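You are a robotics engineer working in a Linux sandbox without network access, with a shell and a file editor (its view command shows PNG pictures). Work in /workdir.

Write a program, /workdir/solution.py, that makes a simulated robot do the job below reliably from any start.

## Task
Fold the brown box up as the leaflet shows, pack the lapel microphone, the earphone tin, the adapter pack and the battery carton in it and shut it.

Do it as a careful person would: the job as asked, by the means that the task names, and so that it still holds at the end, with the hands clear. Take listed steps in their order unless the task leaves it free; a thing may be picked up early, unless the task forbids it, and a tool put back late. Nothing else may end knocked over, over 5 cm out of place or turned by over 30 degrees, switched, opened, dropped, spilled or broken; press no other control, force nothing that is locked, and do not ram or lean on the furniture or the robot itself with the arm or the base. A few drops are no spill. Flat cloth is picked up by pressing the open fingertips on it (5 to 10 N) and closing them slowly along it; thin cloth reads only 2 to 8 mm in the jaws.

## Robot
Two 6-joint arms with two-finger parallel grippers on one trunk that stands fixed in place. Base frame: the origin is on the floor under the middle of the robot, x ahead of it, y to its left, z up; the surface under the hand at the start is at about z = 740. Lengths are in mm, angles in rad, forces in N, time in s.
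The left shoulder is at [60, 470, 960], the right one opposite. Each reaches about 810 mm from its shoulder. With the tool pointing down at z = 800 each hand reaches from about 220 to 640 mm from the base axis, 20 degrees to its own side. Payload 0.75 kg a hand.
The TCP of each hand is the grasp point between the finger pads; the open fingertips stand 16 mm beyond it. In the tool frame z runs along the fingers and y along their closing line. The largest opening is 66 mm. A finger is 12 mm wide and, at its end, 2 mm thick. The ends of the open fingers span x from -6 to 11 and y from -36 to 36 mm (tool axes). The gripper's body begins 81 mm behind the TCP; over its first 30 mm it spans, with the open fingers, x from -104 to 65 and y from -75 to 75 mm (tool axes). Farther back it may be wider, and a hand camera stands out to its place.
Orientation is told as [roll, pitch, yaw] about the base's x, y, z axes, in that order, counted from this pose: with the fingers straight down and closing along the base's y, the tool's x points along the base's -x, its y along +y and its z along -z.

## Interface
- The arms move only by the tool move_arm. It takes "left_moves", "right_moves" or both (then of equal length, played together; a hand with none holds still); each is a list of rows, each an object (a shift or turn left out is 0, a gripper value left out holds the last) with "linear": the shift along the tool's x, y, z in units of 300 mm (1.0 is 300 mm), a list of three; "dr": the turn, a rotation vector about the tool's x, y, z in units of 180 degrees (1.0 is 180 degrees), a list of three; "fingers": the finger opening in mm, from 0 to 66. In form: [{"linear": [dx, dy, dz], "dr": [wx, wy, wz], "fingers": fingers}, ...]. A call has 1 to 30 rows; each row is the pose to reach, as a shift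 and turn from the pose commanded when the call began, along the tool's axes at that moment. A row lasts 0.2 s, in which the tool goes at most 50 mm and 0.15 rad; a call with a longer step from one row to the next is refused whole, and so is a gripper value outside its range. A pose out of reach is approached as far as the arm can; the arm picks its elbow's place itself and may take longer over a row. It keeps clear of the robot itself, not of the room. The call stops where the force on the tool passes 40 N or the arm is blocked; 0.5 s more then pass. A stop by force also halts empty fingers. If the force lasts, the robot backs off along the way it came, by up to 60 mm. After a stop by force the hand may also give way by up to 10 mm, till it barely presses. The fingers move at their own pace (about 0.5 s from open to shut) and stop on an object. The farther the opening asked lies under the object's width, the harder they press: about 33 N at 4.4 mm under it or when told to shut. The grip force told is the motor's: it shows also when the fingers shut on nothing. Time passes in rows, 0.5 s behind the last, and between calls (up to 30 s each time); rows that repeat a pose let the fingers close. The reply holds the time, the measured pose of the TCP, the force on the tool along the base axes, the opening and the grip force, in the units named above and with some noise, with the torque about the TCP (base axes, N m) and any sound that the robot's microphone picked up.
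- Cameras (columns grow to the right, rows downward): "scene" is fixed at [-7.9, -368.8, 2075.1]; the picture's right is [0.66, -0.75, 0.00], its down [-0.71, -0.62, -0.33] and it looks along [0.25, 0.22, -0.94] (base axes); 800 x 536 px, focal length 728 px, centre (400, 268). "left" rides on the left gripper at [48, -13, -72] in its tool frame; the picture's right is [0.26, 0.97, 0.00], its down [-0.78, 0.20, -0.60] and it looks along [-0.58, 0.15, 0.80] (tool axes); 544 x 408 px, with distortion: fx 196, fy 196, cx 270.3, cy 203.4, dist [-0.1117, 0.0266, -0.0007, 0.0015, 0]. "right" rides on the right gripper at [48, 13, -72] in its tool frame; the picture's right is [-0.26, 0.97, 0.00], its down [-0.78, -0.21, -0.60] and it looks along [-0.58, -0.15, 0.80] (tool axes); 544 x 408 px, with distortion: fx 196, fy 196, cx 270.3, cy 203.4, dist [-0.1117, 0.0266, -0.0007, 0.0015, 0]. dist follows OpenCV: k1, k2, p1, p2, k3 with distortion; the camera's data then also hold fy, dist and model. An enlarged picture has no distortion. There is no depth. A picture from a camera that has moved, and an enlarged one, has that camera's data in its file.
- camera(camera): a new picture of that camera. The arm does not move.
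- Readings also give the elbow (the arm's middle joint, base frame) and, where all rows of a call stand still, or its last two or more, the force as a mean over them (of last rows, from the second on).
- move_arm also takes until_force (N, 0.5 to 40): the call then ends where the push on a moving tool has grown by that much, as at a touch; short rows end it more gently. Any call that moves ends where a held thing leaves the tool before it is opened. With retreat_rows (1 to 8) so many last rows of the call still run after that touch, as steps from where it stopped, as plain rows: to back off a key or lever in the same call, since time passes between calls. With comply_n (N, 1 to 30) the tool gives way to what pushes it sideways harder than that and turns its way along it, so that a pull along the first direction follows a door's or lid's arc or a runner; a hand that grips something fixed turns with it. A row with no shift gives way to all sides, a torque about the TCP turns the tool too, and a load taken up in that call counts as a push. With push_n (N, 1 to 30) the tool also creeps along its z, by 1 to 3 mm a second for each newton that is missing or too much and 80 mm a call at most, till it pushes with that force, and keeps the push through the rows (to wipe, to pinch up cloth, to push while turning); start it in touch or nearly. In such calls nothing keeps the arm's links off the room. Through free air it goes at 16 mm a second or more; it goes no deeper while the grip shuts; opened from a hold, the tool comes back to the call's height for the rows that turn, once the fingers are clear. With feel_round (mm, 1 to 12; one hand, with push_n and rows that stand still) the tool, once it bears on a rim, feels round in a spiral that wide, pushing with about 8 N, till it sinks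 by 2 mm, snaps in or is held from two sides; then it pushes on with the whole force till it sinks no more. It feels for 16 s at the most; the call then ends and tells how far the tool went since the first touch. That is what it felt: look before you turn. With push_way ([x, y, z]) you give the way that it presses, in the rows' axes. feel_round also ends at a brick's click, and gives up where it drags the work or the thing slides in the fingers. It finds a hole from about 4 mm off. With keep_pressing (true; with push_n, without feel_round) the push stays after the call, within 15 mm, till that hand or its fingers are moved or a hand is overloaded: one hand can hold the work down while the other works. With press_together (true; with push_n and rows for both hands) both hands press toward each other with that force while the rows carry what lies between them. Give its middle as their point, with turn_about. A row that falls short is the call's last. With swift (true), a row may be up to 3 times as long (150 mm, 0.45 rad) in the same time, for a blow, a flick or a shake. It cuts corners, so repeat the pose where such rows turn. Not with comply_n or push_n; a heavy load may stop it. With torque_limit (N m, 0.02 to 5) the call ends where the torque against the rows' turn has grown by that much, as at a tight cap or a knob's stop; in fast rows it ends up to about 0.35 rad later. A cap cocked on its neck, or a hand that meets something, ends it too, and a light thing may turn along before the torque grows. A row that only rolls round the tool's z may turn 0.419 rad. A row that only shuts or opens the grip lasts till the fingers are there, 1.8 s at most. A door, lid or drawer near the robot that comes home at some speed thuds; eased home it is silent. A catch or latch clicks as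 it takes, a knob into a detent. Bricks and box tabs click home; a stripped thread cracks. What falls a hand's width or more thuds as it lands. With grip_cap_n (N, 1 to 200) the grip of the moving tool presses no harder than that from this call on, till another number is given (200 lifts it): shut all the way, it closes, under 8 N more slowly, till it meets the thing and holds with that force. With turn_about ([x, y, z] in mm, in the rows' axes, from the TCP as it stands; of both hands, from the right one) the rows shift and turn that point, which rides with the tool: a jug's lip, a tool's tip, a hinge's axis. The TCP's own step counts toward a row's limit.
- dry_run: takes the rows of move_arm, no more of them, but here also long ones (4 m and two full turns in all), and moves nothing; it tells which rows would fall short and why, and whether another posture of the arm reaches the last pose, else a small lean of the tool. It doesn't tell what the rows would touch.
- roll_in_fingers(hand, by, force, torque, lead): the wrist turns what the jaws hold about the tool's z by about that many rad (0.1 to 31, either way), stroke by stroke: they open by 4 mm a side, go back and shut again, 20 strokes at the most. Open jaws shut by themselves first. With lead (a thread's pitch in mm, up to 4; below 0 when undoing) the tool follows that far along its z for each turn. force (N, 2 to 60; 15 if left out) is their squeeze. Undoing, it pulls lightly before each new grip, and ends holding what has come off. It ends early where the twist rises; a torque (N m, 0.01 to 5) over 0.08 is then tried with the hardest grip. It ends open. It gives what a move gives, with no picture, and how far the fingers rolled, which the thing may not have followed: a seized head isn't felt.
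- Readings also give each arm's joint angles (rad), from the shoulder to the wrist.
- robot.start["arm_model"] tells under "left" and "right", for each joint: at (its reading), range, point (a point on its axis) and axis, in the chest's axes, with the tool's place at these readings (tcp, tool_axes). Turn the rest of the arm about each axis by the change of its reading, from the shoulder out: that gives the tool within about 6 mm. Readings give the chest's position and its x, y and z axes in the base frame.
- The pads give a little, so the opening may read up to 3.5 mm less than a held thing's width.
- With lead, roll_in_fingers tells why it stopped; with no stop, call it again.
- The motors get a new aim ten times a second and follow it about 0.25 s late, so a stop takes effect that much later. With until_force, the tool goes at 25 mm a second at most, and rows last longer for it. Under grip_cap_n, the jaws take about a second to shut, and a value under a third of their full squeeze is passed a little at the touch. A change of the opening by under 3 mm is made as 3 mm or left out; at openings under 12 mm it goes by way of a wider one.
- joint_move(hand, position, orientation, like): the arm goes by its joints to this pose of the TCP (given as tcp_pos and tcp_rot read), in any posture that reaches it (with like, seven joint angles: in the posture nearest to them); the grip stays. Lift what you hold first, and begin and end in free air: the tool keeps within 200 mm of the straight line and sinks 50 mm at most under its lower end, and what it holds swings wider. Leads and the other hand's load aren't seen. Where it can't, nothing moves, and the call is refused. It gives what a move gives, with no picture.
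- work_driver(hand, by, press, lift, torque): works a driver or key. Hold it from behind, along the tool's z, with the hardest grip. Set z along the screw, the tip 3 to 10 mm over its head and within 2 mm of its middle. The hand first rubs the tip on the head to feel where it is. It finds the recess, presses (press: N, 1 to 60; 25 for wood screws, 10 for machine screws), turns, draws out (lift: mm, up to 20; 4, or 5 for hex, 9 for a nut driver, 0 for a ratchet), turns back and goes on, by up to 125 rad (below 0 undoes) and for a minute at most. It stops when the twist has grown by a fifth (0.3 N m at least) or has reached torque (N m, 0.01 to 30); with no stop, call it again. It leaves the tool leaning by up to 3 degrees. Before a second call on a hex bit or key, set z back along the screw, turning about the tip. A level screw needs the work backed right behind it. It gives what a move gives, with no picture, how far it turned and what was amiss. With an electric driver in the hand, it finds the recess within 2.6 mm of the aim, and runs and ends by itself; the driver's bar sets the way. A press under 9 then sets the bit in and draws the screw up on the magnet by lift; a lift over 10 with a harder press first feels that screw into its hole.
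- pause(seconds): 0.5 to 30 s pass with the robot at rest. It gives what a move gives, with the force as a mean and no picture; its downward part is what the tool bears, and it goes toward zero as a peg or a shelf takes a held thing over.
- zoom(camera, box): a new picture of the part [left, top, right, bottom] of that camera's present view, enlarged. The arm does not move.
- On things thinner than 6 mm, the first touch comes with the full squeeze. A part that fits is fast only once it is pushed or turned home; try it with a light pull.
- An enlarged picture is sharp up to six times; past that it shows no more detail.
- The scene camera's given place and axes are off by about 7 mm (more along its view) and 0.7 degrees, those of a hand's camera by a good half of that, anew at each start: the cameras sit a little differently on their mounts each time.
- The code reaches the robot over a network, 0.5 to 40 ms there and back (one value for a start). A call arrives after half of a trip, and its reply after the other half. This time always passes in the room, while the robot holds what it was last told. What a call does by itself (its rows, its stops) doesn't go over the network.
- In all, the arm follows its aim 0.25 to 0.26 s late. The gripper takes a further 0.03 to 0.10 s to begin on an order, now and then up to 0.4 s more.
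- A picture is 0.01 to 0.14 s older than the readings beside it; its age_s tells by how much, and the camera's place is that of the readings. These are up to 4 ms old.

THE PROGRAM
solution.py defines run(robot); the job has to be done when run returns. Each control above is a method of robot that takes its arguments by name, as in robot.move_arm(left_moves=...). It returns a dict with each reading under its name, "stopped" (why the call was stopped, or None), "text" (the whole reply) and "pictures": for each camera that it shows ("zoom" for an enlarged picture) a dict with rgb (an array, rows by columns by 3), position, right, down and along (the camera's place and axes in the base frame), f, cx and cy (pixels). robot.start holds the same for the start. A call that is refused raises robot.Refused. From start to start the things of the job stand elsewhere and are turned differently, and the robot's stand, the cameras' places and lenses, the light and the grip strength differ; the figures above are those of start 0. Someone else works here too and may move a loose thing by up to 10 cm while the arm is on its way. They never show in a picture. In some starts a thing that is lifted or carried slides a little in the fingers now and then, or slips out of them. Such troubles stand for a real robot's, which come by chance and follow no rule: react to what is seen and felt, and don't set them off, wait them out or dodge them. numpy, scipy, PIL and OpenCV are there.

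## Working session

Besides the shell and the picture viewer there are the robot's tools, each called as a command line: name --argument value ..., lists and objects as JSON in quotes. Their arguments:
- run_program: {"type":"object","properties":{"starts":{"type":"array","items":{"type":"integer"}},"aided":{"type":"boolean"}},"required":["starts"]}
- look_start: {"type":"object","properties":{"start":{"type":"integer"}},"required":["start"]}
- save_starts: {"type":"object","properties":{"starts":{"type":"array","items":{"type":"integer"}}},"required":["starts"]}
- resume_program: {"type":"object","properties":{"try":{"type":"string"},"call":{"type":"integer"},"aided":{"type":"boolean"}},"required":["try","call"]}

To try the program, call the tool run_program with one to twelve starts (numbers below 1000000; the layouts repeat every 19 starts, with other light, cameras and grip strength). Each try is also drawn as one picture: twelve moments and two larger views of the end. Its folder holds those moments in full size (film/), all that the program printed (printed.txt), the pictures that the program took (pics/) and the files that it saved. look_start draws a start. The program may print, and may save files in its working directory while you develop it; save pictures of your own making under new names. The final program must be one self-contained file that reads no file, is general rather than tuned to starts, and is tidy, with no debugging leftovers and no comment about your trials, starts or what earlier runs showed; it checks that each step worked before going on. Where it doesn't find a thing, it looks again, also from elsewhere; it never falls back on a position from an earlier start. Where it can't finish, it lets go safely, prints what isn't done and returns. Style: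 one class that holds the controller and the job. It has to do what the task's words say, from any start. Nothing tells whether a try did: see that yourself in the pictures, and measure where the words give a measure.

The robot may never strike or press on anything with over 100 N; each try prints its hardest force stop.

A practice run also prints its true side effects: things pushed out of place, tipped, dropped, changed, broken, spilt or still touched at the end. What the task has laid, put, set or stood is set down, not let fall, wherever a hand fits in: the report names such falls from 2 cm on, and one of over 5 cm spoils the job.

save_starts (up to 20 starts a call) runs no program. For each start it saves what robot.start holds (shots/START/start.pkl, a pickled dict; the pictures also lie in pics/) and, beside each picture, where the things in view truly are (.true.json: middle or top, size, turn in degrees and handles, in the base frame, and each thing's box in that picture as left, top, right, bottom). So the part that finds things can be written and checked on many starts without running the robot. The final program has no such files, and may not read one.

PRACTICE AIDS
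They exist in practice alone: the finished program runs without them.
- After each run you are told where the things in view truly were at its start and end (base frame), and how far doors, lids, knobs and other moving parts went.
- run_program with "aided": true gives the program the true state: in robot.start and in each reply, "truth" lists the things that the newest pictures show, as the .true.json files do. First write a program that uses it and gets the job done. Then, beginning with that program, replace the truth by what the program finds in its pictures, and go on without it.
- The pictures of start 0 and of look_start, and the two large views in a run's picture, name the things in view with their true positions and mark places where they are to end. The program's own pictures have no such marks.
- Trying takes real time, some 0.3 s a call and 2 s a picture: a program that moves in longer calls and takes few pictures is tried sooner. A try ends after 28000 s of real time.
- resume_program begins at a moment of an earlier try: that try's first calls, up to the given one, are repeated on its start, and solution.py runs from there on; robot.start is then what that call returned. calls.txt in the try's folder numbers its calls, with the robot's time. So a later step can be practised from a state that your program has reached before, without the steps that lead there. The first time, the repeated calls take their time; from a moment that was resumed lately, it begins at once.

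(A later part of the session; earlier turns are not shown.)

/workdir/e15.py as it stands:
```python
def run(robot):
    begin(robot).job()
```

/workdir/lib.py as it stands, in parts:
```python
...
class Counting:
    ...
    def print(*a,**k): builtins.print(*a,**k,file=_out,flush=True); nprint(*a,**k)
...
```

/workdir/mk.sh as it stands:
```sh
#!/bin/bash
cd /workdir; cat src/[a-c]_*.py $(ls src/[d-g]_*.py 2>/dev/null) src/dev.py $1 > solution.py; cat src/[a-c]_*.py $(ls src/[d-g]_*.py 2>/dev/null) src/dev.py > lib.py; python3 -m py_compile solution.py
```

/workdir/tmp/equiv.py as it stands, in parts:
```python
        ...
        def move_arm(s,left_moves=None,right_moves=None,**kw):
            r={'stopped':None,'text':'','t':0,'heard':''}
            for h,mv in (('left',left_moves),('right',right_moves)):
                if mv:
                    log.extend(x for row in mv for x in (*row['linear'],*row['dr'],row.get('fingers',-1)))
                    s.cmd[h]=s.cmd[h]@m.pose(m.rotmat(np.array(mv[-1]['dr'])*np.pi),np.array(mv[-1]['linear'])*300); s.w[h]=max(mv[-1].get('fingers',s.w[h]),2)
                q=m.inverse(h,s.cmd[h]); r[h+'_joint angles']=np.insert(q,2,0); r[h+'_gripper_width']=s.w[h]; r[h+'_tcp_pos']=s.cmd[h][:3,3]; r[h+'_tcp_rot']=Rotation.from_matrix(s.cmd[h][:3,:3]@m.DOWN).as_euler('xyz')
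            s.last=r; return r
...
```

View /workdir/tmp/a.png

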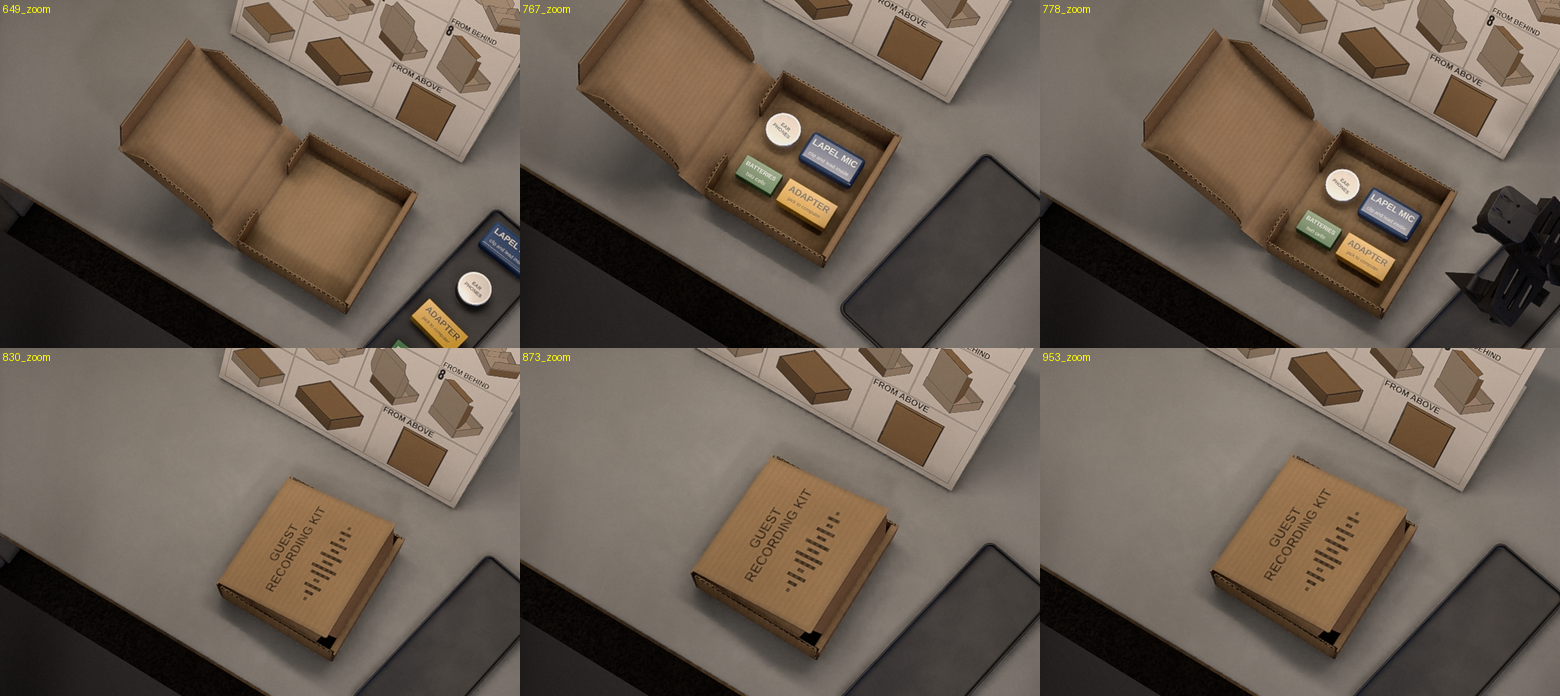

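```bash
cd /workdir && cp -r src tmp/src_097 && ./mk.sh e15.py && cat replay.py | head -40; cat notes.sh nb.sh
```

```text
import sys,glob,re,os,pickle,numpy as np,importlib
from multiprocessing import Pool
import lib, lib_old
from edges import pic_of
ROOM={}
def packer(L,f):
    d=pickle.load(open(f,'rb')); b=L.BoxPacker.__new__(L.BoxPacker); b.table_edge,b.leaflet=d['lines']; b.zero={h:np.zeros(6) for h in L.HANDS}
    b.read_joints=lambda h:d['joints'][h]; b.scene_camera=d['camera'] if 'dist' not in d['pic'] else None; b.brown_room=None
    if L is lib:
        r=os.path.dirname(f)
        if r not in ROOM:
            w=pickle.load(open(sorted(glob.glob(r+'/w_*flat.pkl'))[0],'rb')); p=pic_of(sorted(glob.glob(r+'/pics/*_scene.png'))[2])
            c=L.BoxPacker.__new__(L.BoxPacker); c.zero=b.zero; c.read_joints=lambda h:w['joints'][h]; c.scene_camera=w['camera']; c.box=w['box']; c.angle=dict.fromkeys(L.FOLDS,0.0); c.brown_room=None; c.scene=p
            c.robot=type('R',(),{'camera':staticmethod(lambda camera:{'pictures':{'scene':p}})}); c.learn_room(); ROOM[r]=c
        c=ROOM[r]; b.table_edge,b.leaflet,b.brown_room,b.scene=c.table_edge,c.leaflet,c.brown_room,c.scene
    return d,b
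def one(f):
    out=[]
    for L in (lib_old,lib):
        d,b=packer(L,f)
        if 'true' not in d: return None
        ev=b.evidence(d['pic'],d['camera']); g=d['guesses']
        loose=[k for k in L.FOLDS if k not in d['locked'] and any(abs(x[k])>1.5 for x in g)]
        box,ang=L.fit_box(d['pic'],d['camera'],ev,d['before'],g,loose); B,A=d['true']
        e={k:round(ang[k]-v) for k,v in A.items() if k in loose and abs(ang[k]-v)>5}
        out.append((round(L.apart(box,B)[0],1),round(np.degrees(L.apart(box,B)[1]),1),round(L.misfit(d['pic'],d['camera'],ev,box,ang),2),e))
    return f,out
def firsts(r):
    fs=sorted(glob.glob(r+'/w_*.pkl')); N=[int(os.path.basename(f)[2:5]) for f in fs]
    return [f for f,n,m in zip(fs,N,[-20]+N) if n-m>9]
if __name__=='__main__':
    step=int(sys.argv[1])
    for r in sys.argv[2:]:
        with Pool(2) as P: R=[x for x in P.map(one,firsts(r)[::step]) if x]
        print(r,len(R),*[f"pos {np.mean([x[1][i][0] for x in R]):.1f}/{max(x[1][i][0] for x in R)} fit {max(x[1][i][2] for x in R)} bad {sum(len(x[1][i][3]) for x in R)} |" for i in (0,1)],flush=True)
        for f,o in R:
            if o[1][0]>4.5 or o[1][2]>0.035 or o[1][3]: print('    ',os.path.basename(f)[2:-4],*o[0],'->',*o[1])
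#!/bin/bash
# notes.sh from to [run] : notes of calls in a range
cd /workdir; d=${3:+runs/$3*}; d=${d:-$(ls -d runs/* | tail -1)}
awk -v a=$1 -v b=$2 '{ if (match($0,/^  \[[0-9]+\]/)) n=substr($0,4,RLENGTH-4)+0; else if ($1=="SEE") n=$2+0; if (n>=a && n<=b) print }' $d/notes.txt | sed 's/  */ /g; s/, /,/g; s/\[ /[/g; s/{} //; s/'"'"'//g' | cut -c1-220
#!/bin/bash
# nb.sh [run] : notes of the last run, without ear and side angles
cd /workdir; d=${1:+runs/$1*}; d=${d:-$(ls -d runs/* | tail -1)}
sed 's/  */ /g; s/, /,/g; s/\[ /[/g; s/{} //; s/'"'"'//g' $d/notes.txt | grep -v easiest | sed -E 's/(near|far) (back ear|side): [0-9.]+,?//g; s/(near|far) front ear: (8[0-9]|9[0-3])\.[0-9],?//g' | cut -c1-170
```

run_program --starts '[1024,1025]' --aided true

```text
start 1024: the program ran to its end; ended at 1310 s after 735 calls; force stops 0; side effects: none; picture: runs/099_start1024/film.png
truly, at the start (base frame, mm): brown box middle [439.0, 42.0, 741.0], turned -3.0 degrees; lapel microphone middle [587.0, -248.0, 754.0], turned -81.0 degrees; brown box inside top [439.0, 44.0, 743.0], turned -3.0 degrees; earphone tin middle [507.0, -257.0, 754.0], turned -84.0 degrees; adapter pack middle [432.0, -266.0, 754.0], turned -87.0 degrees; battery carton middle [366.0, -273.0, 753.0], turned -80.0 degrees; goods tray middle [480.0, -260.0, 745.0], turned -84.0 degrees; brown box left side middle [318.0, 48.0, 741.0], turned to 0.0 degrees (shut 90.0, open 0.0); brown box left back ear middle [324.0, 164.0, 741.0], turned to 0.0 degrees (shut 90.0, open 0.0); brown box inner wall middle [430.0, -129.0, 741.0], turned to 0.0 degrees (shut 90.0, open 0.0); brown box back wall middle [445.0, 158.0, 741.0], turned to -0.0 degrees (shut 90.0, open 0.0); brown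 box left front ear middle [312.0, -69.0, 741.0], turned to -0.0 degrees (shut 90.0, open 0.0); brown box front wall middle [433.0, -74.0, 741.0], turned to -0.0 degrees (shut 90.0, open 0.0); brown box wall top middle [431.0, -102.0, 741.0], turned to -0.0 degrees (shut 90.0, open 0.0); brown box right front ear middle [553.0, -81.0, 741.0], turned to -0.0 degrees (shut 90.0, open 0.0); brown box right side middle [560.0, 36.0, 741.0], turned to 0.0 degrees (shut 90.0, open 0.0)
truly, at the end (base frame, mm): brown box middle [430.0, -51.0, 741.0], turned 1.0 degrees; brown box inside top [430.0, -49.0, 743.0], turned 1.0 degrees; goods tray middle [480.0, -260.0, 745.0], turned -84.0 degrees
truly, parts that move: brown box left side turns from 90 (shut) to 0 (open) degrees: 0 at the start, 0 to 153.3 on the way, 89.2 at the end; brown box left back ear turns from 90 (shut) to 0 (open) degrees: 0 at the start, -54.3 to 145.4 on the way, 89.4 at the end; brown box inner wall turns from 90 (shut) to 0 (open) degrees: 0 at the start, -0.3 to 99.3 on the way, 97.5 at the end; brown box back wall turns from 90 (shut) to 0 (open) degrees: -0 at the start, -1 to 90.5 on the way, 87.5 at the end; brown box left front ear turns from 90 (shut) to 0 (open) degrees: -0 at the start, -54.4 to 145.7 on the way, 89.6 at the end; brown box front wall turns from 90 (shut) to 0 (open) degrees: -0 at the start, -0.3 to 90.7 on the way, 89.5 at the end; brown box wall top turns from 90 (shut) to 0 (open) degrees: -0 at the start, -0 to 97.9 on the way, 81.5 at the end; brown box right front ear turns from 90 (shut) to 0 (open) degrees: -0 at the start, -73.5 to 145.7 on the way, 89.6 at the end

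start 1025: the program ran to its end; ended at 1393 s after 782 calls; force stops 0; side effects: none; picture: runs/099_start1025/film.png
truly, at the start (base frame, mm): brown box middle [449.0, 56.0, 741.0], turned -4.0 degrees; lapel microphone middle [535.0, -300.0, 754.0], turned -100.0 degrees; brown box inside top [449.0, 58.0, 743.0], turned -4.0 degrees; earphone tin middle [456.0, -282.0, 754.0], turned -103.0 degrees; adapter pack middle [383.0, -265.0, 754.0], turned -106.0 degrees; battery carton middle [318.0, -250.0, 753.0], turned -99.0 degrees; brown box left side middle [328.0, 64.0, 741.0], turned to 0.0 degrees (shut 90.0, open 0.0); brown box left front ear middle [321.0, -53.0, 741.0], turned to -0.0 degrees (shut 90.0, open 0.0); brown box front wall middle [442.0, -60.0, 741.0], turned to -0.0 degrees (shut 90.0, open 0.0); brown box wall top middle [440.0, -88.0, 741.0], turned to -0.0 degrees (shut 90.0, open 0.0); brown box left back ear middle [336.0, 179.0, 741.0], turned to 0.0 degrees (shut 90.0, open 0.0); brown box inner wall middle [438.0, -115.0, 741.0], turned to 0.0 degrees (shut 90.0, open 0.0); brown box back wall middle [457.0, 172.0, 741.0], turned to -0.0 degrees (shut 90.0, open 0.0); goods tray middle [430.0, -276.0, 745.0], turned -103.0 degrees; brown box right side middle [570.0, 49.0, 741.0], turned to 0.0 degrees (shut 90.0, open 0.0); brown box right front ear middle [563.0, -69.0, 741.0], turned to -0.0 degrees (shut 90.0, open 0.0)
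truly, at the end (base frame, mm): brown box middle [428.0, -55.0, 741.0], turned 0.0 degrees; brown box inside top [428.0, -53.0, 743.0], turned 0.0 degrees; goods tray middle [430.0, -276.0, 745.0], turned -103.0 degrees
truly, parts that move: brown box left side turns from 90 (shut) to 0 (open) degrees: 0 at the start, 0 to 156.6 on the way, 89.5 at the end; brown box left front ear turns from 90 (shut) to 0 (open) degrees: -0 at the start, -64.6 to 145.1 on the way, 89.6 at the end; brown box front wall turns from 90 (shut) to 0 (open) degrees: -0 at the start, -0.3 to 90.6 on the way, 89.5 at the end; brown box wall top turns from 90 (shut) to 0 (open) degrees: -0 at the start, -0.2 to 98.2 on the way, 80.5 at the end; brown box left back ear turns from 90 (shut) to 0 (open) degrees: 0 at the start, -64.6 to 148.6 on the way, 89.4 at the end; brown box inner wall turns from 90 (shut) to 0 (open) degrees: 0 at the start, -0.2 to 109.1 on the way, 98.5 at the end; brown box back wall turns from 90 (shut) to 0 (open) degrees: -0 at the start, -0.1 to 90.5 on the way, 87.5 at the end; brown box right side turns from 90 (shut) to 0 (open) degrees: 0 at the start, 0 to 157.8 on the way, 89.9 at the end
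```

```bash
cd /workdir && ./outs.sh 2 b; grep -n "STEP" runs/099_start1024/out.txt | tr '\n' ' '; echo; grep -n "STEP" runs/099_start1025/out.txt | tr '\n' ' '
```

```text
== runs/099_start1024
    hidden left [0. 0.]
    hidden right [0. 0. 0. 0.]
    cal rms 0.58  box [436.54  42.67 740.  ] -3.17
  shut 685 -> 427 -49 1.1 {back wall: 88, lid: 97, flap: 87} TRUE {near back ear: 89}
    The box is folded, packed and shut.
  steps 27 slides 2
== runs/099_start1025
    hidden left [0. 0.]
    hidden right [0. 0. 0. 0.]
    cal rms 0.66  box [447.45  61.04 740.  ] -3.31
      study adapter pack 0.66 0.64 [[-0.96, -0.27, 0.0, -48.08], [0.27, -0.96, 0.0, -209.91], [0.0, 0.0, 1.0, 13.5]]
     find 702 battery carton hand 1.89 [-39.  45.] 0
      study battery carton 1.22 0.86 [[0.64, -0.02, 0.77, -34.33], [0.14, 0.99, -0.09, 43.0], [-0.75, 0.17, 0.63, 14.36]]
     find 712 adapter pack scene 0.99 [-41. -29.] 7 (TRUE, [-36.0, -30.0, 13.0], 0)
      study adapter pack 0.45 0.4 [[1.0, 0.01, 0.0, -36.86], [-0.01, 1.0, 0.0, -28.21], [0.0, 0.0, 1.0, 13.5]]
     find 724 battery carton hand 1.94 [-39.  45.] 1
      study battery carton 1.24 0.88 [[0.64, -0.02, 0.77, -34.26], [0.12, 0.99, -0.08, 43.14], [-0.76, 0.14, 0.64, 14.21]]
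  shut 731 -> 427 -49 -0.1 {back wall: 88, lid: 97, flap: 87} 
    The box is folded, packed and shut.
  steps 27 slides 2
11:STEP slide 33 15:STEP prise_side_near_14 52 19:STEP prise_side_far_14 79 23:STEP prise_side_far_16 106 27:STEP fold_side_near 133 31:STEP fold_side_far 166 35:STEP slide 200 39:STEP turn_ear_in_near_front 217 44:STEP turn_ear_in_far_front 243 49:STEP turn_ear_in_near_back 269 54:STEP turn_ear_in_far_back 295 59:STEP prise_front_14 321 63:STEP fold_front_raise_front_wall 348 67:STEP fold_front_roll_front_wall 386 72:STEP tow 421 75:STEP tip_tray 437 79:STEP raise_back_wall 461 82:STEP fold_wing_far 478 86:STEP fold_wing_far 500 90:STEP fold_wing_near 522 94:STEP fold_wing_near 544 98:STEP fold_flap 566 103:STEP fetch_lapel_microphone 589 111:STEP fetch_earphone_tin 612 119:STEP fetch_adapter_pack 635 127:STEP fetch_battery_carton 659 138:STEP shut 685 
11:STEP slide 34 15:STEP prise_side_near_14 53 19:STEP prise_side_far_14 80 23:STEP prise_side_far_16 107 27:STEP slide 134 31:STEP fold_side_near 154 35:STEP fold_side_far 188 39:STEP turn_ear_in_near_front 222 44:STEP turn_ear_in_far_front 248 49:STEP turn_ear_in_near_back 273 54:STEP turn_ear_in_far_back 299 59:STEP prise_front_14 325 63:STEP fold_front_raise_front_wall 352 67:STEP fold_front_roll_front_wall 395 72:STEP tow 434 75:STEP tip_tray 450 79:STEP raise_back_wall 474 82:STEP fold_wing_far 491 86:STEP fold_wing_far 513 90:STEP fold_wing_near 535 94:STEP fold_wing_near 557 98:STEP fold_flap 579 103:STEP fetch_lapel_microphone 601 111:STEP fetch_earphone_tin 623 123:STEP fetch_adapter_pack 654 131:STEP fetch_battery_carton 677 154:STEP shut 731 
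```

```bash
cd /workdir && grep -H "reach" runs/*/out.txt runs/*/printed.txt 2>/dev/null | cut -c1-330 | tail -20; cat edges.py | head -20; cat runs/098_start1024/pics/005_left.json; cat runs/098_start1024/pics/003_zoom.json; sed -n 1,384p runs/098_start1024/calls.txt | awk '$4!="move_arm"{printf "%s:%s ", $1,$4}'
```

```text
runs/003_start3/printed.txt:left hand out of reach, approached as far as the arm can: row 1 (row 1: joint 6 at its end (1 is at the shoulder); short by 3.0 mm and 0.122 rad)
runs/006_start14/printed.txt:    raise GiveUp(f"the {hand} hand can't reach {tip[:3, 3].round()}")
runs/006_start14/printed.txt:<run_path>.GiveUp: the left hand can't reach [269.  76. 770.]
runs/017_start14/printed.txt:    raise GiveUp(f"the {hand} hand can't reach {tip[:3, 3].round()}")
runs/017_start14/printed.txt:<run_path>.GiveUp: the right hand can't reach [502.  71. 856.]
runs/025_start14/printed.txt:    raise GiveUp(f"the {hand} hand can't reach {tip[:3, 3].round()}")
runs/025_start14/printed.txt:<run_path>.GiveUp: the right hand can't reach [543. -39. 684.]
runs/026_start14/printed.txt:    raise GiveUp(f"the {hand} hand can't reach {tip[:3, 3].round()}")
runs/026_start14/printed.txt:<run_path>.GiveUp: the right hand can't reach [565. -19. 687.]
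runs/029_start14/printed.txt:    raise GiveUp(f"the {hand} hand can't reach {tip[:3, 3].round()}")
runs/029_start14/printed.txt:<run_path>.GiveUp: the right hand can't reach [550. -15. 832.]
runs/038_start14/printed.txt:    raise GiveUp(f"the {hand} hand can't reach {tip[:3, 3].round()}")
runs/038_start14/printed.txt:<run_path>.GiveUp: the right hand can't reach [433. 140. 856.]
runs/039_start14/printed.txt:    raise GiveUp(f"the {hand} hand can't reach {tip[:3, 3].round()}")
runs/039_start14/printed.txt:<run_path>.GiveUp: the left hand can't reach [609. 170. 781.]
runs/040_start14/printed.txt:    raise GiveUp(f"the {hand} hand can't reach {tip[:3, 3].round()}")
runs/040_start14/printed.txt:<run_path>.GiveUp: the left hand can't reach [601. 127. 768.]
runs/050_start2/printed.txt:    raise GiveUp(f"the {hand} hand can't reach {tip[:3, 3].round()}")
runs/050_start2/printed.txt:<run_path>.GiveUp: the left hand can't reach [567. 147. 751.]
runs/098_start1024/printed.txt:Backing off: out of reach
from lib import *
import glob,json,re,os
def pic_of(f):
    d=json.load(open(f[:-4]+'.json')); d['rgb']=np.array(Image.open(f).convert('RGB')); return d
def data():
    if os.path.exists('tmp/edges.pkl'): return pickle.load(open('tmp/edges.pkl','rb'))
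    D=[]; done=set()
    for r in sorted(glob.glob('runs/0[6-9]*_start*'))[::-1]:
        n=int(re.search(r'start(\d+)',r).group(1)); w=sorted(glob.glob(r+'/w_*flat.pkl'))
        if n in done or not w: continue
        fs=sorted(glob.glob(r+'/pics/*_scene.png'))[2:3]
        d=pickle.load(open(w[0],'rb'))
        if not fs or 'lines' not in d: continue
        done.add(n); D.append((n,'run',pic_of(fs[-1]),d['camera'],d['box']))
    for s in sorted(glob.glob('shots/*/start.pkl')):
        n=int(s.split('/')[1]); p=pickle.load(open(s,'rb'))['pictures']['scene']; c=camera_pose(p)
        D.append((n,'shot',p,c,search_blank(p,c)[0]))
    pickle.dump(D,open('tmp/edges.pkl','wb')); return D
def report(fn):
    D=data(); R=[(n,k,fn(p,c,b)) for n,k,p,c,b in D]
{"position": [312.0, 142.6, 917.0], "right": [0.4395, 0.8942, -0.0856], "down": [0.5303, -0.1813, 0.8282], "along": [0.7251, -0.4093, -0.5538], "f": 196.0, "cx": 270.3, "cy": 203.4, "fy": 196.0, "dist": [-0.1117, 0.0266, -0.0007, 0.0015, 0], "model": "radial", "age_s": 0.047}{"position": [117.5, -243.2, 2086.6], "right": [0.5794, -0.815, 0.0], "down": [-0.7842, -0.5575, -0.2723], "along": [0.2219, 0.1578, -0.9622], "f": 1375.7, "cx": 479.3, "cy": 361.3, "age_s": 0.047}2:camera 3:zoom 5:camera 7:camera 9:camera 11:camera 13:camera 15:camera 18:camera 20:camera 23:camera 25:camera 27:camera 29:camera 31:zoom 32:camera 33:zoom 35:zoom 39:zoom 52:zoom 54:zoom 58:zoom 71:pause 79:zoom 81:zoom 85:zoom 98:pause 106:zoom 108:zoom 112:zoom 133:pause 140:zoom 142:zoom 146:zoom 167:pause 174:zoom 176:zoom 180:zoom 189:zoom 193:pause 200:zoom 202:zoom 206:zoom 215:zoom 219:pause 226:zoom 228:zoom 232:zoom 241:zoom 245:pause 252:zoom 254:zoom 258:zoom 267:zoom 271:pause 278:zoom 280:zoom 284:zoom 297:pause 305:zoom 307:zoom 311:zoom 337:pause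 343:zoom 345:zoom 349:zoom 376:pause 383:zoom 
```

```bash
cd /workdir && grep -B3 -A14 "out of reach" runs/003_start3/printed.txt | cut -c1-260; cat > tmp/probe.py <<'E'
def run(robot):
    print(robot.start["text"])
    print({k: v for k, v in robot.start.items() if k not in ("text", "pictures", "truth", "arm_model")})
E
cp tmp/probe.py solution.py; sed -n 380,404p runs/098_start1024/calls.txt | tr '\n' ';'; cat src/a_geom.py | sed -n 40,200p
```

```text
left_grip_force: 0.1
left_joint angles: [0.634, 0.239, 0.0, 1.559, 1.593, 0.932, -3.061]
left_elbow: [164.1, 394.0, 1236.7]
left hand out of reach, approached as far as the arm can: row 1 (row 1: joint 6 at its end (1 is at the shoulder); short by 3.0 mm and 0.122 rad)
right_tcp_pos: [377.3, -352.2, 1018.4]
right_tcp_rot: [-0.003, 0.014, 0.002]
right_wrist_force: [2.2, 1.3, 1.0]
right_moment: [-0.05, 0.1, -0.02]
right_gripper_width: 66.0
right_grip_force: 0.2
right_joint angles: [0.354, -0.049, 0.0, 1.768, 0.002, 1.436, 0.351]
right_elbow: [102.0, -454.0, 1263.0]
left joints allow a turn about the tool's z of: [0.0, -6.109]
chest position: [-0.1, -0.0, 959.9]
chest axes: [[1.0, 0.0, 0.0], [0.0, 1.0, 0.0], [0.0, 0.0, 1.0]]
380 673.4 s move_arm;381 675.1 s move_arm;382 679.0 s move_arm;383 679.0 s zoom;384 685.6 s move_arm;385 685.6 s zoom;386 687.3 s move_arm;387 688.0 s move_arm;388 688.7 s move_arm;389 689.6 s move_arm;390 690.3 s move_arm;391 692.6 s move_arm;392 696.6 s move_arm;393 697.5 s move_arm;394 698.2 s move_arm;395 700.0 s move_arm;396 701.1 s move_arm;397 702.0 s move_arm;398 702.7 s move_arm;399 704.2 s move_arm;400 705.3 s move_arm;401 707.9 s move_arm;402 711.6 s move_arm;403 713.7 s move_arm;404 713.7 s zoom;def pose(R, p):
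    T = np.eye(4)
    T[:3, :3] = R
    T[:3, 3] = p
    return T


def shift(p):
    return pose(np.eye(3), p)


def inv(T):
    return pose(T[:3, :3].T, -T[:3, :3].T @ T[:3, 3])


def carry(T, points):
    return np.asarray(points, float) @ T[:3, :3].T + T[:3, 3]


def unit(v):
    v = np.asarray(v, float)
    return v / np.linalg.norm(v)


def blend(A, B, f):
    turn = rotvec(A[:3, :3].T @ B[:3, :3])
    return pose(A[:3, :3] @ rotmat(f * turn), A[:3, 3] + f * (B[:3, 3] - A[:3, 3]))


def apart(A, B):
    """Distance in mm and angle in rad between two poses."""
    return np.linalg.norm(A[:3, 3] - B[:3, 3]), np.linalg.norm(rotvec(A[:3, :3].T @ B[:3, :3]))


def nudged(T, x):
    """T shifted by x[:3] and turned by x[3:], a turn counting as mm at a lever of 200 mm."""
    return pose(rotmat(x[3:6] / 200) @ T[:3, :3], T[:3, 3] + x[:3])


def spread(values, along):
    """Values in between those of a list, at fractional indices."""
    return interp1d(np.arange(len(values)), np.asarray(values, float), axis=0)(along)


def yaw_of(T):
    return np.arctan2(T[1, 0], T[0, 0])


# ---------------------------------------------------------------- the arms

HANDS = ("left", "right")
MIRROR = {"left": -1.0, "right": 1.0}
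SHOULDER = {"left": np.array([60.0, 470.0, 960.0]), "right": np.array([60.0, -470.0, 960.0])}
UPPER_ARM, FOREARM, WRIST_TO_TCP = np.array([60.0, 0.0, 300.0]), 300.0, 199.7
JOINT_LOW = np.array([-3.05, -1.81, 0.04, -3.05, -1.83, -3.05])
JOINT_HIGH = np.array([3.05, 1.22, 3.10, 3.05, 2.19, 3.05])
TIP = shift([2.5, 0.0, 16.0])          # the middle between the fingertips, from the TCP
HALF_TIP = 5.7                         # half a fingertip's width
FINGER = np.array([[x * (HALF_TIP + 0.3 * s), y, -s] for s in np.arange(0, 60, 0.5)      # its edges, from its tip
                   for x in (-1, 1) for y in (0.105 * s, 2 + 0.443 * s)])
HAND = np.array([[x, s * y, z] for s in (-1, 1) for x, y, z in      # corners of the rail and the cameras, from the fingertips
                 [(-25, 76, -90), (20, 76, -90), (-25, 76, -115), (20, 76, -115), (-107, 25, -119), (-107, 25, -144),
                  (-65, 25, -162), (63, 25, -84), (63, 25, -109)]])
STAND = (180.0, 835.0)                 # x and z of the front top edge of the robot's own stand


def links(hand, q):
    """Pose of the TCP, and a point on each joint's axis with that axis."""
    s, shoulder = MIRROR[hand], SHOULDER[hand]
    R1 = rz(s * q[0])
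    elbow = shoulder + R1 @ ry(q[1]) @ UPPER_ARM
    R3 = R1 @ ry(q[1] + q[2])
    wrist = elbow + FOREARM * R3[:, 2]
    R4 = R3 @ rz(s * q[3])
    R6 = R4 @ ry(q[4]) @ rz(s * q[5])
    points = np.array([shoulder, shoulder, elbow, wrist, wrist, wrist])
    axes = np.array([[0, 0, s], R1[:, 1], R1[:, 1], s * R3[:, 2], R4[:, 1], s * R6[:, 2]])
    return pose(R6, wrist + WRIST_TO_TCP * R6[:, 2]), points, axes


def forward(hand, q):
    return links(hand, q)[0]


def inverse(hand, T):
    """Joint angles for a pose of the TCP (elbow up, wrist unflipped), or None out of reach."""
    s = MIRROR[hand]
    w = T[:3, 3] - WRIST_TO_TCP * T[:3, 2] - SHOULDER[hand]
    upper, crook = np.linalg.norm(UPPER_ARM), np.arctan2(UPPER_ARM[0], UPPER_ARM[2])
    c = (w @ w - upper ** 2 - FOREARM ** 2) / (2 * upper * FOREARM)
    if abs(c) > 1:
        return None
    bend, q1 = np.arccos(c), np.arctan2(w[1], w[0])
    lean = np.arctan2(np.hypot(w[0], w[1]), w[2]) - np.arctan2(FOREARM * np.sin(bend), upper + FOREARM * c)
    M = (rz(q1) @ ry(lean + bend)).T @ T[:3, :3]
    return np.array([s * q1, lean - crook, bend + crook, s * np.arctan2(M[1, 2], M[0, 2]),
                     np.arccos(np.clip(M[2, 2], -1, 1)), s * np.arctan2(M[2, 1], -M[2, 0])])


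def jacobian(hand, q):
    """How the fingertips' middle shifts (mm) with each joint (rad)."""
    T, points, axes = links(hand, q)
    return np.cross(axes, (T @ TIP)[:3, 3] - points).T


def lag(hand, q, way):
    """By how much the joints stay behind their aim, from friction (`way` says where each last
    turned, from -1 to 1) and from the arm's weight."""
    reach = np.linalg.norm((links(hand, q)[1][3] - SHOULDER[hand])[:2]) / 500
    friction = np.array([0.12, 0.2 + 0.66 * reach, 0.4, 0.15, 0.18, 0.17])
    return np.radians(way * friction - [0, 1.05 * reach - 0.55, 0, -0.35 * MIRROR[hand], 0.2, 0])


def ease(hand, tip):
    """How far a pose of the fingertips lies inside the arm's comfortable range; below 0 outside."""
    q = inverse(hand, tip @ inv(TIP))
    if q is None:
        return -30.0 - np.linalg.norm(carry(tip, [0, 0, -WRIST_TO_TCP - TIP[2, 3]]) - SHOULDER[hand]) / 100
    return np.degrees(min((q - JOINT_LOW).min() - 0.12, (JOINT_HIGH - q).min() - 0.12, q[2] - 0.75, q[4] - 0.26))


def winds_round(hand, tips):
    """Whether a joint would have to pass its stop between some poses of the fingertips."""
    joints = [q for q in (inverse(hand, tip @ inv(TIP)) for tip in tips) if q is not None]
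    return any(abs(a - b).max() > 3.5 for a, b in zip(joints, joints[1:]))


def arm_shapes(hand, q):
    """Convex shapes, as lists of points, that hold the upper arm, the forearm and the hand."""
    T, (shoulder, _, elbow, wrist, *_), _ = links(hand, q)
    cube = 45 * (np.indices((2, 2, 2)).reshape(3, -1).T * 2 - 1)
    gripper = carry(T @ TIP, np.r_[1.1 * HAND, cube / [3, 1, 9]])
    return [np.r_[shoulder + 1.5 * cube, elbow + 1.7 * cube], np.r_[elbow + cube, wrist + cube], np.r_[wrist + cube, gripper]]


def aim(lean, heading, roll):
    """Tool axes: the fingers point `lean` degrees off straight down, toward `heading` (degrees
    from +x); with roll 0 they close along y and with roll 90 along x, before the lean."""
    h = np.radians(heading)
    return rotmat(np.radians(lean) * np.array([np.sin(h), -np.cos(h), 0])) @ rz(np.radians(roll)) @ DOWN
```

resume_program --try "098_start1024" --call 396

```text
start 1024: the program ran to its end; ended at 701 s after 0 calls; force stops 0; side effects: none; picture: runs/100_start1024/film.png
truly, at the start (base frame, mm): brown box middle [439.0, 42.0, 741.0], turned -3.0 degrees; lapel microphone middle [587.0, -248.0, 754.0], turned -81.0 degrees; brown box inside top [439.0, 44.0, 743.0], turned -3.0 degrees; earphone tin middle [507.0, -257.0, 754.0], turned -84.0 degrees; adapter pack middle [432.0, -266.0, 754.0], turned -87.0 degrees; battery carton middle [366.0, -273.0, 753.0], turned -80.0 degrees; goods tray middle [480.0, -260.0, 745.0], turned -84.0 degrees; brown box left side middle [318.0, 48.0, 741.0], turned to 0.0 degrees (shut 90.0, open 0.0); brown box left back ear middle [324.0, 164.0, 741.0], turned to 0.0 degrees (shut 90.0, open 0.0); brown box inner wall middle [430.0, -129.0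, 741.0], turned to 0.0 degrees (shut 90.0, open 0.0); brown box back wall middle [445.0, 158.0, 741.0], turned to -0.0 degrees (shut 90.0, open 0.0); brown box left front ear middle [312.0, -69.0, 741.0], turned to -0.0 degrees (shut 90.0, open 0.0); brown box front wall middle [433.0, -74.0, 741.0], turned to -0.0 degrees (shut 90.0, open 0.0); brown box wall top middle [431.0, -102.0, 741.0], turned to -0.0 degrees (shut 90.0, open 0.0); brown box right front ear middle [553.0, -81.0, 741.0], turned to -0.0 degrees (shut 90.0, open 0.0); brown box right side middle [560.0, 36.0, 741.0], turned to 0.0 degrees (shut 90.0, open 0.0)
truly, at the end (base frame, mm): brown box middle [431.0, -51.0, 741.0], turned 1.0 degrees; lapel microphone middle [587.0, -248.0, 754.0], turned -81.0 degrees; brown box inside top [431.0, -50.0, 743.0], turned 1.0 degrees; earphone tin middle [507.0, -257.0, 754.0], turned -84.0 degrees; adapter pack middle [432.0, -266.0, 754.0], turned -87.0 degrees; battery carton middle [366.0, -273.0, 753.0], turned -80.0 degrees; brown box left side middle [335.0, -53.0, 766.0], turned to 89.9 degrees (shut 90.0, open 0.0); brown box left back ear middle [360.0, 37.0, 766.0], turned to 86.4 degrees (shut 90.0, open 0.0); brown box left front ear middle [366.0, -141.0, 766.0], turned to 89.6 degrees (shut 90.0, open 0.0); brown box inner wall middle [433.0, -136.0, 767.0], turned to 97.8 degrees (shut 90.0, open 0.0); brown box wall top middle [433.0, -140.0, 791.0], turned to 81.3 degrees (shut 90.0, open 0.0); brown box front wall middle [433.0, -143.0, 766.0], turned to 89.5 degrees (shut 90.0, open 0.0); brown box back wall middle [429.0, 65.0, 742.0], turned to 0.1 degrees (shut 90.0, open 0.0); brown box right back ear middle [498.0, 40.0, 766.0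], turned to 87.4 degrees (shut 90.0, open 0.0); brown box right front ear middle [500.0, -138.0, 766.0], turned to 89.6 degrees (shut 90.0, open 0.0); brown box right side middle [528.0, -49.0, 766.0], turned to 90.1 degrees (shut 90.0, open 0.0)
truly, parts that move: brown box left side turns from 90 (shut) to 0 (open) degrees: 0 at the start, 0 to 150.5 on the way, 89.9 at the end; brown box left back ear turns from 90 (shut) to 0 (open) degrees: 0 at the start, -44 to 146.1 on the way, 86.4 at the end; brown box inner wall turns from 90 (shut) to 0 (open) degrees: 0 at the start, -0.2 to 109.7 on the way, 97.8 at the end; brown box back wall turns from 90 (shut) to 0 (open) degrees: -0 at the start, -0 to 0.2 on the way, 0.1 at the end; brown box left front ear turns from 90 (shut) to 0 (open) degrees: -0 at the start, -44 to 147.2 on the way, 89.6 at the end; brown box front wall turns from 90 (shut) to 0 (open) degrees: -0 at the start, -0.2 to 90.9 on the way, 89.5 at the end; brown box wall top turns from 90 (shut) to 0 (open) degrees: -0 at the start, -0.1 to 97.5 on the way, 81.3 at the end; brown box right front ear turns from 90 (shut) to 0 (open) degrees: -0 at the start, -61 to 144.8 on the way, 89.6 at the end
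t: 701.1
left_tcp_pos: [302.2, 524.0, 1014.3]
left_tcp_rot: [0.024, -0.007, 0.161]
left_wrist_force: [1.4, 0.1, -0.3]
left_mean force: [2.17, 0.07, 0.5]
left_moment: [-0.1, 0.08, 0.02]
left_gripper_width: 0.0
left_grip_force: 23.9
left_joint angles: [-0.199, -0.36, 0.0, 2.091, -0.024, 1.403, -0.037]
left_elbow: [11.2, 460.1, 1262.0]
right_tcp_pos: [334.5, -48.0, 786.1]
right_tcp_rot: [-0.044, -0.36, 1.615]
right_wrist_force: [-2.2, -2.3, 0.4]
right_mean force: [-1.67, -1.96, 0.24]
right_moment: [0.11, -0.2, 0.02]
right_gripper_width: 30.3
right_grip_force: 0.1
right_joint angles: [0.918, 0.604, 0.0, 1.698, 0.367, 0.562, -0.972]
right_elbow: [193.0, -296.0, 1173.0]
left joints allow a turn about the tool's z of: [2.967, -2.967]
chest position: [-0.1, -0.0, 960.1]
chest axes: [[1.0, 0.0, 0.0], [0.0, 1.0, 0.0], [0.0, 0.0, 1.0]]
{'stopped': None, 't': 701.1, 'left_tcp_pos': [302.2, 524.0, 1014.3], 'left_tcp_rot': [0.024, -0.007, 0.161], 'left_wrist_force': [1.4, 0.1, -0.3], 'left_mean force': [2.17, 0.07, 0.5], 'left_moment': [-0.1, 0.08, 0.02], 'left_gripper_width': 0.0, 'left_grip_force': 23.9, 'left_joint angles': [-0.199, -0.36, 0.0, 2.091, -0.024, 1.403, -0.037], 'left_elbow': [11.2, 460.1, 1262.0], 'right_tcp_pos': [334.5, -48.0, 786.1], 'right_tcp_rot': [-0.044, -0.36, 1.615], 'right_wrist_force': [-2.2, -2.3, 0.4], 'right_mean force': [-1.67, -1.96, 0.24], 'right_moment': [0.11, -0.2, 0.02], 'right_gripper_width': 30.3, 'right_grip_force': 0.1, 'right_joint angles': [0.918, 0.604, 0.0, 1.698, 0.367, 0.562, -0.972], 'right_elbow': [193.0, -296.0, 1173.0], "left joints allow a turn about the tool's z of": [2.967, -2.967], 'chest position': [-0.1, -0.0, 960.1], 'chest axes': [[1.0, 0.0, 0.0], [0.0, 1.0, 0.0], [0.0, 0.0, 1.0]]}
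```

```bash
cd /workdir && cat > solution.py <<'E'
def run(robot):
    open("reply.txt", "w").write(robot.start["text"])
    print([l for l in robot.start["text"].split("\n") if "reach" in l or l.startswith(("right_tcp", "right_joint", "t:"))])
E
```

```text
(no output)
```

resume_program --try "098_start1024" --call 397

```text
start 1024: the program ran to its end; ended at 702 s after 0 calls; force stops 0; side effects: none; picture: runs/101_start1024/film.png
truly, at the start (base frame, mm): brown box middle [439.0, 42.0, 741.0], turned -3.0 degrees; lapel microphone middle [587.0, -248.0, 754.0], turned -81.0 degrees; brown box inside top [439.0, 44.0, 743.0], turned -3.0 degrees; earphone tin middle [507.0, -257.0, 754.0], turned -84.0 degrees; adapter pack middle [432.0, -266.0, 754.0], turned -87.0 degrees; battery carton middle [366.0, -273.0, 753.0], turned -80.0 degrees; goods tray middle [480.0, -260.0, 745.0], turned -84.0 degrees; brown box left side middle [318.0, 48.0, 741.0], turned to 0.0 degrees (shut 90.0, open 0.0); brown box left back ear middle [324.0, 164.0, 741.0], turned to 0.0 degrees (shut 90.0, open 0.0); brown box inner wall middle [430.0, -129.0, 741.0], turned to 0.0 degrees (shut 90.0, open 0.0); brown box back wall middle [445.0, 158.0, 741.0], turned to -0.0 degrees (shut 90.0, open 0.0); brown box left front ear middle [312.0, -69.0, 741.0], turned to -0.0 degrees (shut 90.0, open 0.0); brown box front wall middle [433.0, -74.0, 741.0], turned to -0.0 degrees (shut 90.0, open 0.0); brown box wall top middle [431.0, -102.0, 741.0], turned to -0.0 degrees (shut 90.0, open 0.0); brown box right front ear middle [553.0, -81.0, 741.0], turned to -0.0 degrees (shut 90.0, open 0.0); brown box right side middle [560.0, 36.0, 741.0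], turned to 0.0 degrees (shut 90.0, open 0.0)
truly, at the end (base frame, mm): brown box middle [431.0, -51.0, 741.0], turned 1.0 degrees; lapel microphone middle [587.0, -248.0, 754.0], turned -81.0 degrees; brown box inside top [431.0, -50.0, 743.0], turned 1.0 degrees; earphone tin middle [507.0, -257.0, 754.0], turned -84.0 degrees; adapter pack middle [432.0, -266.0, 754.0], turned -87.0 degrees; battery carton middle [366.0, -273.0, 753.0], turned -80.0 degrees; brown box left side middle [335.0, -53.0, 766.0], turned to 89.9 degrees (shut 90.0, open 0.0); brown box left back ear middle [360.0, 37.0, 766.0], turned to 86.4 degrees (shut 90.0, open 0.0); brown box wall top middle [433.0, -140.0, 791.0], turned to 81.3 degrees (shut 90.0, open 0.0); brown box front wall middle [433.0, -143.0, 766.0], turned to 89.5 degrees (shut 90.0, open 0.0); brown box back wall middle [429.0, 65.0, 742.0], turned to 0.1 degrees (shut 90.0, open 0.0); brown box right back ear middle [498.0, 40.0, 766.0], turned to 87.4 degrees (shut 90.0, open 0.0); brown box right side middle [528.0, -49.0, 766.0], turned to 90.1 degrees (shut 90.0, open 0.0); brown box left lid wing middle [315.0, 177.0, 742.0], turned to 0.2 degrees (shut 90.0, open 0.0); brown box lid middle [426.0, 176.0, 742.0], turned to -0.1 degrees (shut 90.0, open 0.0); goods tray middle [480.0, -260.0, 745.0], turned -84.0 degrees
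truly, parts that move: brown box left side turns from 90 (shut) to 0 (open) degrees: 0 at the start, 0 to 89.9 on the way, 89.9 at the end; brown box left back ear turns from 90 (shut) to 0 (open) degrees: 0 at the start, 0 to 86.4 on the way, 86.4 at the end; brown box inner wall turns from 90 (shut) to 0 (open) degrees: 0 at the start, 0 to 0 on the way, 0 at the end; brown box back wall turns from 90 (shut) to 0 (open) degrees: -0 at the start, -0 to 0.1 on the way, 0.1 at the end; brown box left front ear turns from 90 (shut) to 0 (open) degrees: -0 at the start, -0 to -0 on the way, -0 at the end; brown box front wall turns from 90 (shut) to 0 (open) degrees: -0 at the start, -0 to 89.5 on the way, 89.5 at the end; brown box wall top turns from 90 (shut) to 0 (open) degrees: -0 at the start, -0 to 81.3 on the way, 81.3 at the end; brown box right front ear turns from 90 (shut) to 0 (open) degrees: -0 at the start, -0 to -0 on the way, -0 at the end
['t: 702.0', 'right_tcp_pos: [334.5, -48.0, 786.1]', 'right_tcp_rot: [-0.044, -0.36, 1.615]', 'right_joint angles: [0.918, 0.604, 0.0, 1.698, 0.367, 0.562, -0.972]']
```

resume_program --try "098_start1024" --call 395

```text
start 1024: the program ran to its end; ended at 700 s after 0 calls; force stops 0; side effects: none; picture: runs/102_start1024/film.png
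truly, at the start (base frame, mm): brown box middle [439.0, 42.0, 741.0], turned -3.0 degrees; lapel microphone middle [587.0, -248.0, 754.0], turned -81.0 degrees; brown box inside top [439.0, 44.0, 743.0], turned -3.0 degrees; earphone tin middle [507.0, -257.0, 754.0], turned -84.0 degrees; adapter pack middle [432.0, -266.0, 754.0], turned -87.0 degrees; battery carton middle [366.0, -273.0, 753.0], turned -80.0 degrees; goods tray middle [480.0, -260.0, 745.0], turned -84.0 degrees; brown box left side middle [318.0, 48.0, 741.0], turned to 0.0 degrees (shut 90.0, open 0.0); brown box left back ear middle [324.0, 164.0, 741.0], turned to 0.0 degrees (shut 90.0, open 0.0); brown box inner wall middle [430.0, -129.0, 741.0], turned to 0.0 degrees (shut 90.0, open 0.0); brown box back wall middle [445.0, 158.0, 741.0], turned to -0.0 degrees (shut 90.0, open 0.0); brown box left front ear middle [312.0, -69.0, 741.0], turned to -0.0 degrees (shut 90.0, open 0.0); brown box front wall middle [433.0, -74.0, 741.0], turned to -0.0 degrees (shut 90.0, open 0.0); brown box wall top middle [431.0, -102.0, 741.0], turned to -0.0 degrees (shut 90.0, open 0.0); brown box right front ear middle [553.0, -81.0, 741.0], turned to -0.0 degrees (shut 90.0, open 0.0); brown box right side middle [560.0, 36.0, 741.0], turned to 0.0 degrees (shut 90.0, open 0.0)
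truly, at the end (base frame, mm): brown box middle [431.0, -51.0, 741.0], turned 1.0 degrees; lapel microphone middle [587.0, -248.0, 754.0], turned -81.0 degrees; brown box inside top [431.0, -50.0, 743.0], turned 1.0 degrees; earphone tin middle [507.0, -257.0, 754.0], turned -84.0 degrees; adapter pack middle [432.0, -266.0, 754.0], turned -87.0 degrees; battery carton middle [366.0, -273.0, 753.0], turned -80.0 degrees; brown box left side middle [335.0, -53.0, 766.0], turned to 89.9 degrees (shut 90.0, open 0.0); brown box left back ear middle [360.0, 37.0, 766.0], turned to 86.4 degrees (shut 90.0, open 0.0); brown box left front ear middle [366.0, -141.0, 766.0], turned to 89.6 degrees (shut 90.0, open 0.0); brown box inner wall middle [433.0, -136.0, 767.0], turned to 97.8 degrees (shut 90.0, open 0.0); brown box wall top middle [433.0, -140.0, 791.0], turned to 81.3 degrees (shut 90.0, open 0.0); brown box front wall middle [433.0, -143.0, 766.0], turned to 89.5 degrees (shut 90.0, open 0.0); brown box back wall middle [429.0, 65.0, 742.0], turned to 0.1 degrees (shut 90.0, open 0.0); brown box right back ear middle [498.0, 40.0, 766.0], turned to 87.4 degrees (shut 90.0, open 0.0); brown box right front ear middle [500.0, -138.0, 766.0], turned to 89.6 degrees (shut 90.0, open 0.0); brown box right side middle [528.0, -49.0, 766.0], turned to 90.1 degrees (shut 90.0, open 0.0)
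truly, parts that move: brown box left side turns from 90 (shut) to 0 (open) degrees: 0 at the start, 0 to 150.5 on the way, 89.9 at the end; brown box left back ear turns from 90 (shut) to 0 (open) degrees: 0 at the start, -44 to 146.1 on the way, 86.4 at the end; brown box inner wall turns from 90 (shut) to 0 (open) degrees: 0 at the start, -0.2 to 109.7 on the way, 97.8 at the end; brown box back wall turns from 90 (shut) to 0 (open) degrees: -0 at the start, -0 to 0.2 on the way, 0.1 at the end; brown box left front ear turns from 90 (shut) to 0 (open) degrees: -0 at the start, -44 to 147.2 on the way, 89.6 at the end; brown box front wall turns from 90 (shut) to 0 (open) degrees: -0 at the start, -0.2 to 90.9 on the way, 89.5 at the end; brown box wall top turns from 90 (shut) to 0 (open) degrees: -0 at the start, -0.1 to 97.5 on the way, 81.3 at the end; brown box right front ear turns from 90 (shut) to 0 (open) degrees: -0 at the start, -61 to 144.8 on the way, 89.6 at the end
['t: 700.0', 'right_tcp_pos: [334.5, -48.0, 786.1]', 'right_tcp_rot: [-0.044, -0.36, 1.615]', 'right_joint angles: [0.918, 0.604, 0.0, 1.698, 0.367, 0.562, -0.972]', "right hand out of reach, approached as far as the arm can: row 1 (row 1: the arm can't take that pose from this posture; short by 0.0 mm and 0.052 rad)"]
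```

```bash
cd /workdir && cat > solution.py <<'E'
import numpy as np
def run(robot):
    def show(tag, r):
        print(tag, r["stopped"], r["right_tcp_pos"], r["right_tcp_rot"], [l for l in r["text"].split("\n") if "reach" in l or "command" in l], [k for k in r if "reach" in k])
    def go(n, d, dr=(0, 0, 0)):
        return robot.move_arm(right_moves=[{"linear": list(np.array(d) * (k + 1) / n / 300), "dr": list(np.array(dr) * (k + 1) / n / np.pi)} for k in range(n)])
    show("start", robot.start)
    show("a", go(3, [-30, 0, 0])); show("a back", go(3, [30, 0, 0]))
    show("out", go(12, [-480, 0, 0]))
    show("still", go(2, [0, 0, 0]))
    show("back", go(12, [480, 0, 0]))
    r = robot.joint_move(hand="right", position=[345, -467, 1057], orientation=[0, 0, 0]); show("jm", r)
    show("still", go(2, [0, 0, 0]))
    show("a", go(3, [-30, 0, 0])); show("a back", go(3, [30, 0, 0]))
    show("roll", go(24, [0, 0, 0], [0, 0, 3.1])); show("roll", go(4, [0, 0, 0], [0, 0, 0.4]))
    show("unroll", go(4, [0, 0, 0], [0, 0, -0.4])); show("unroll", go(24, [0, 0, 0], [0, 0, -3.1]))
E
```

```text
(no output)
```

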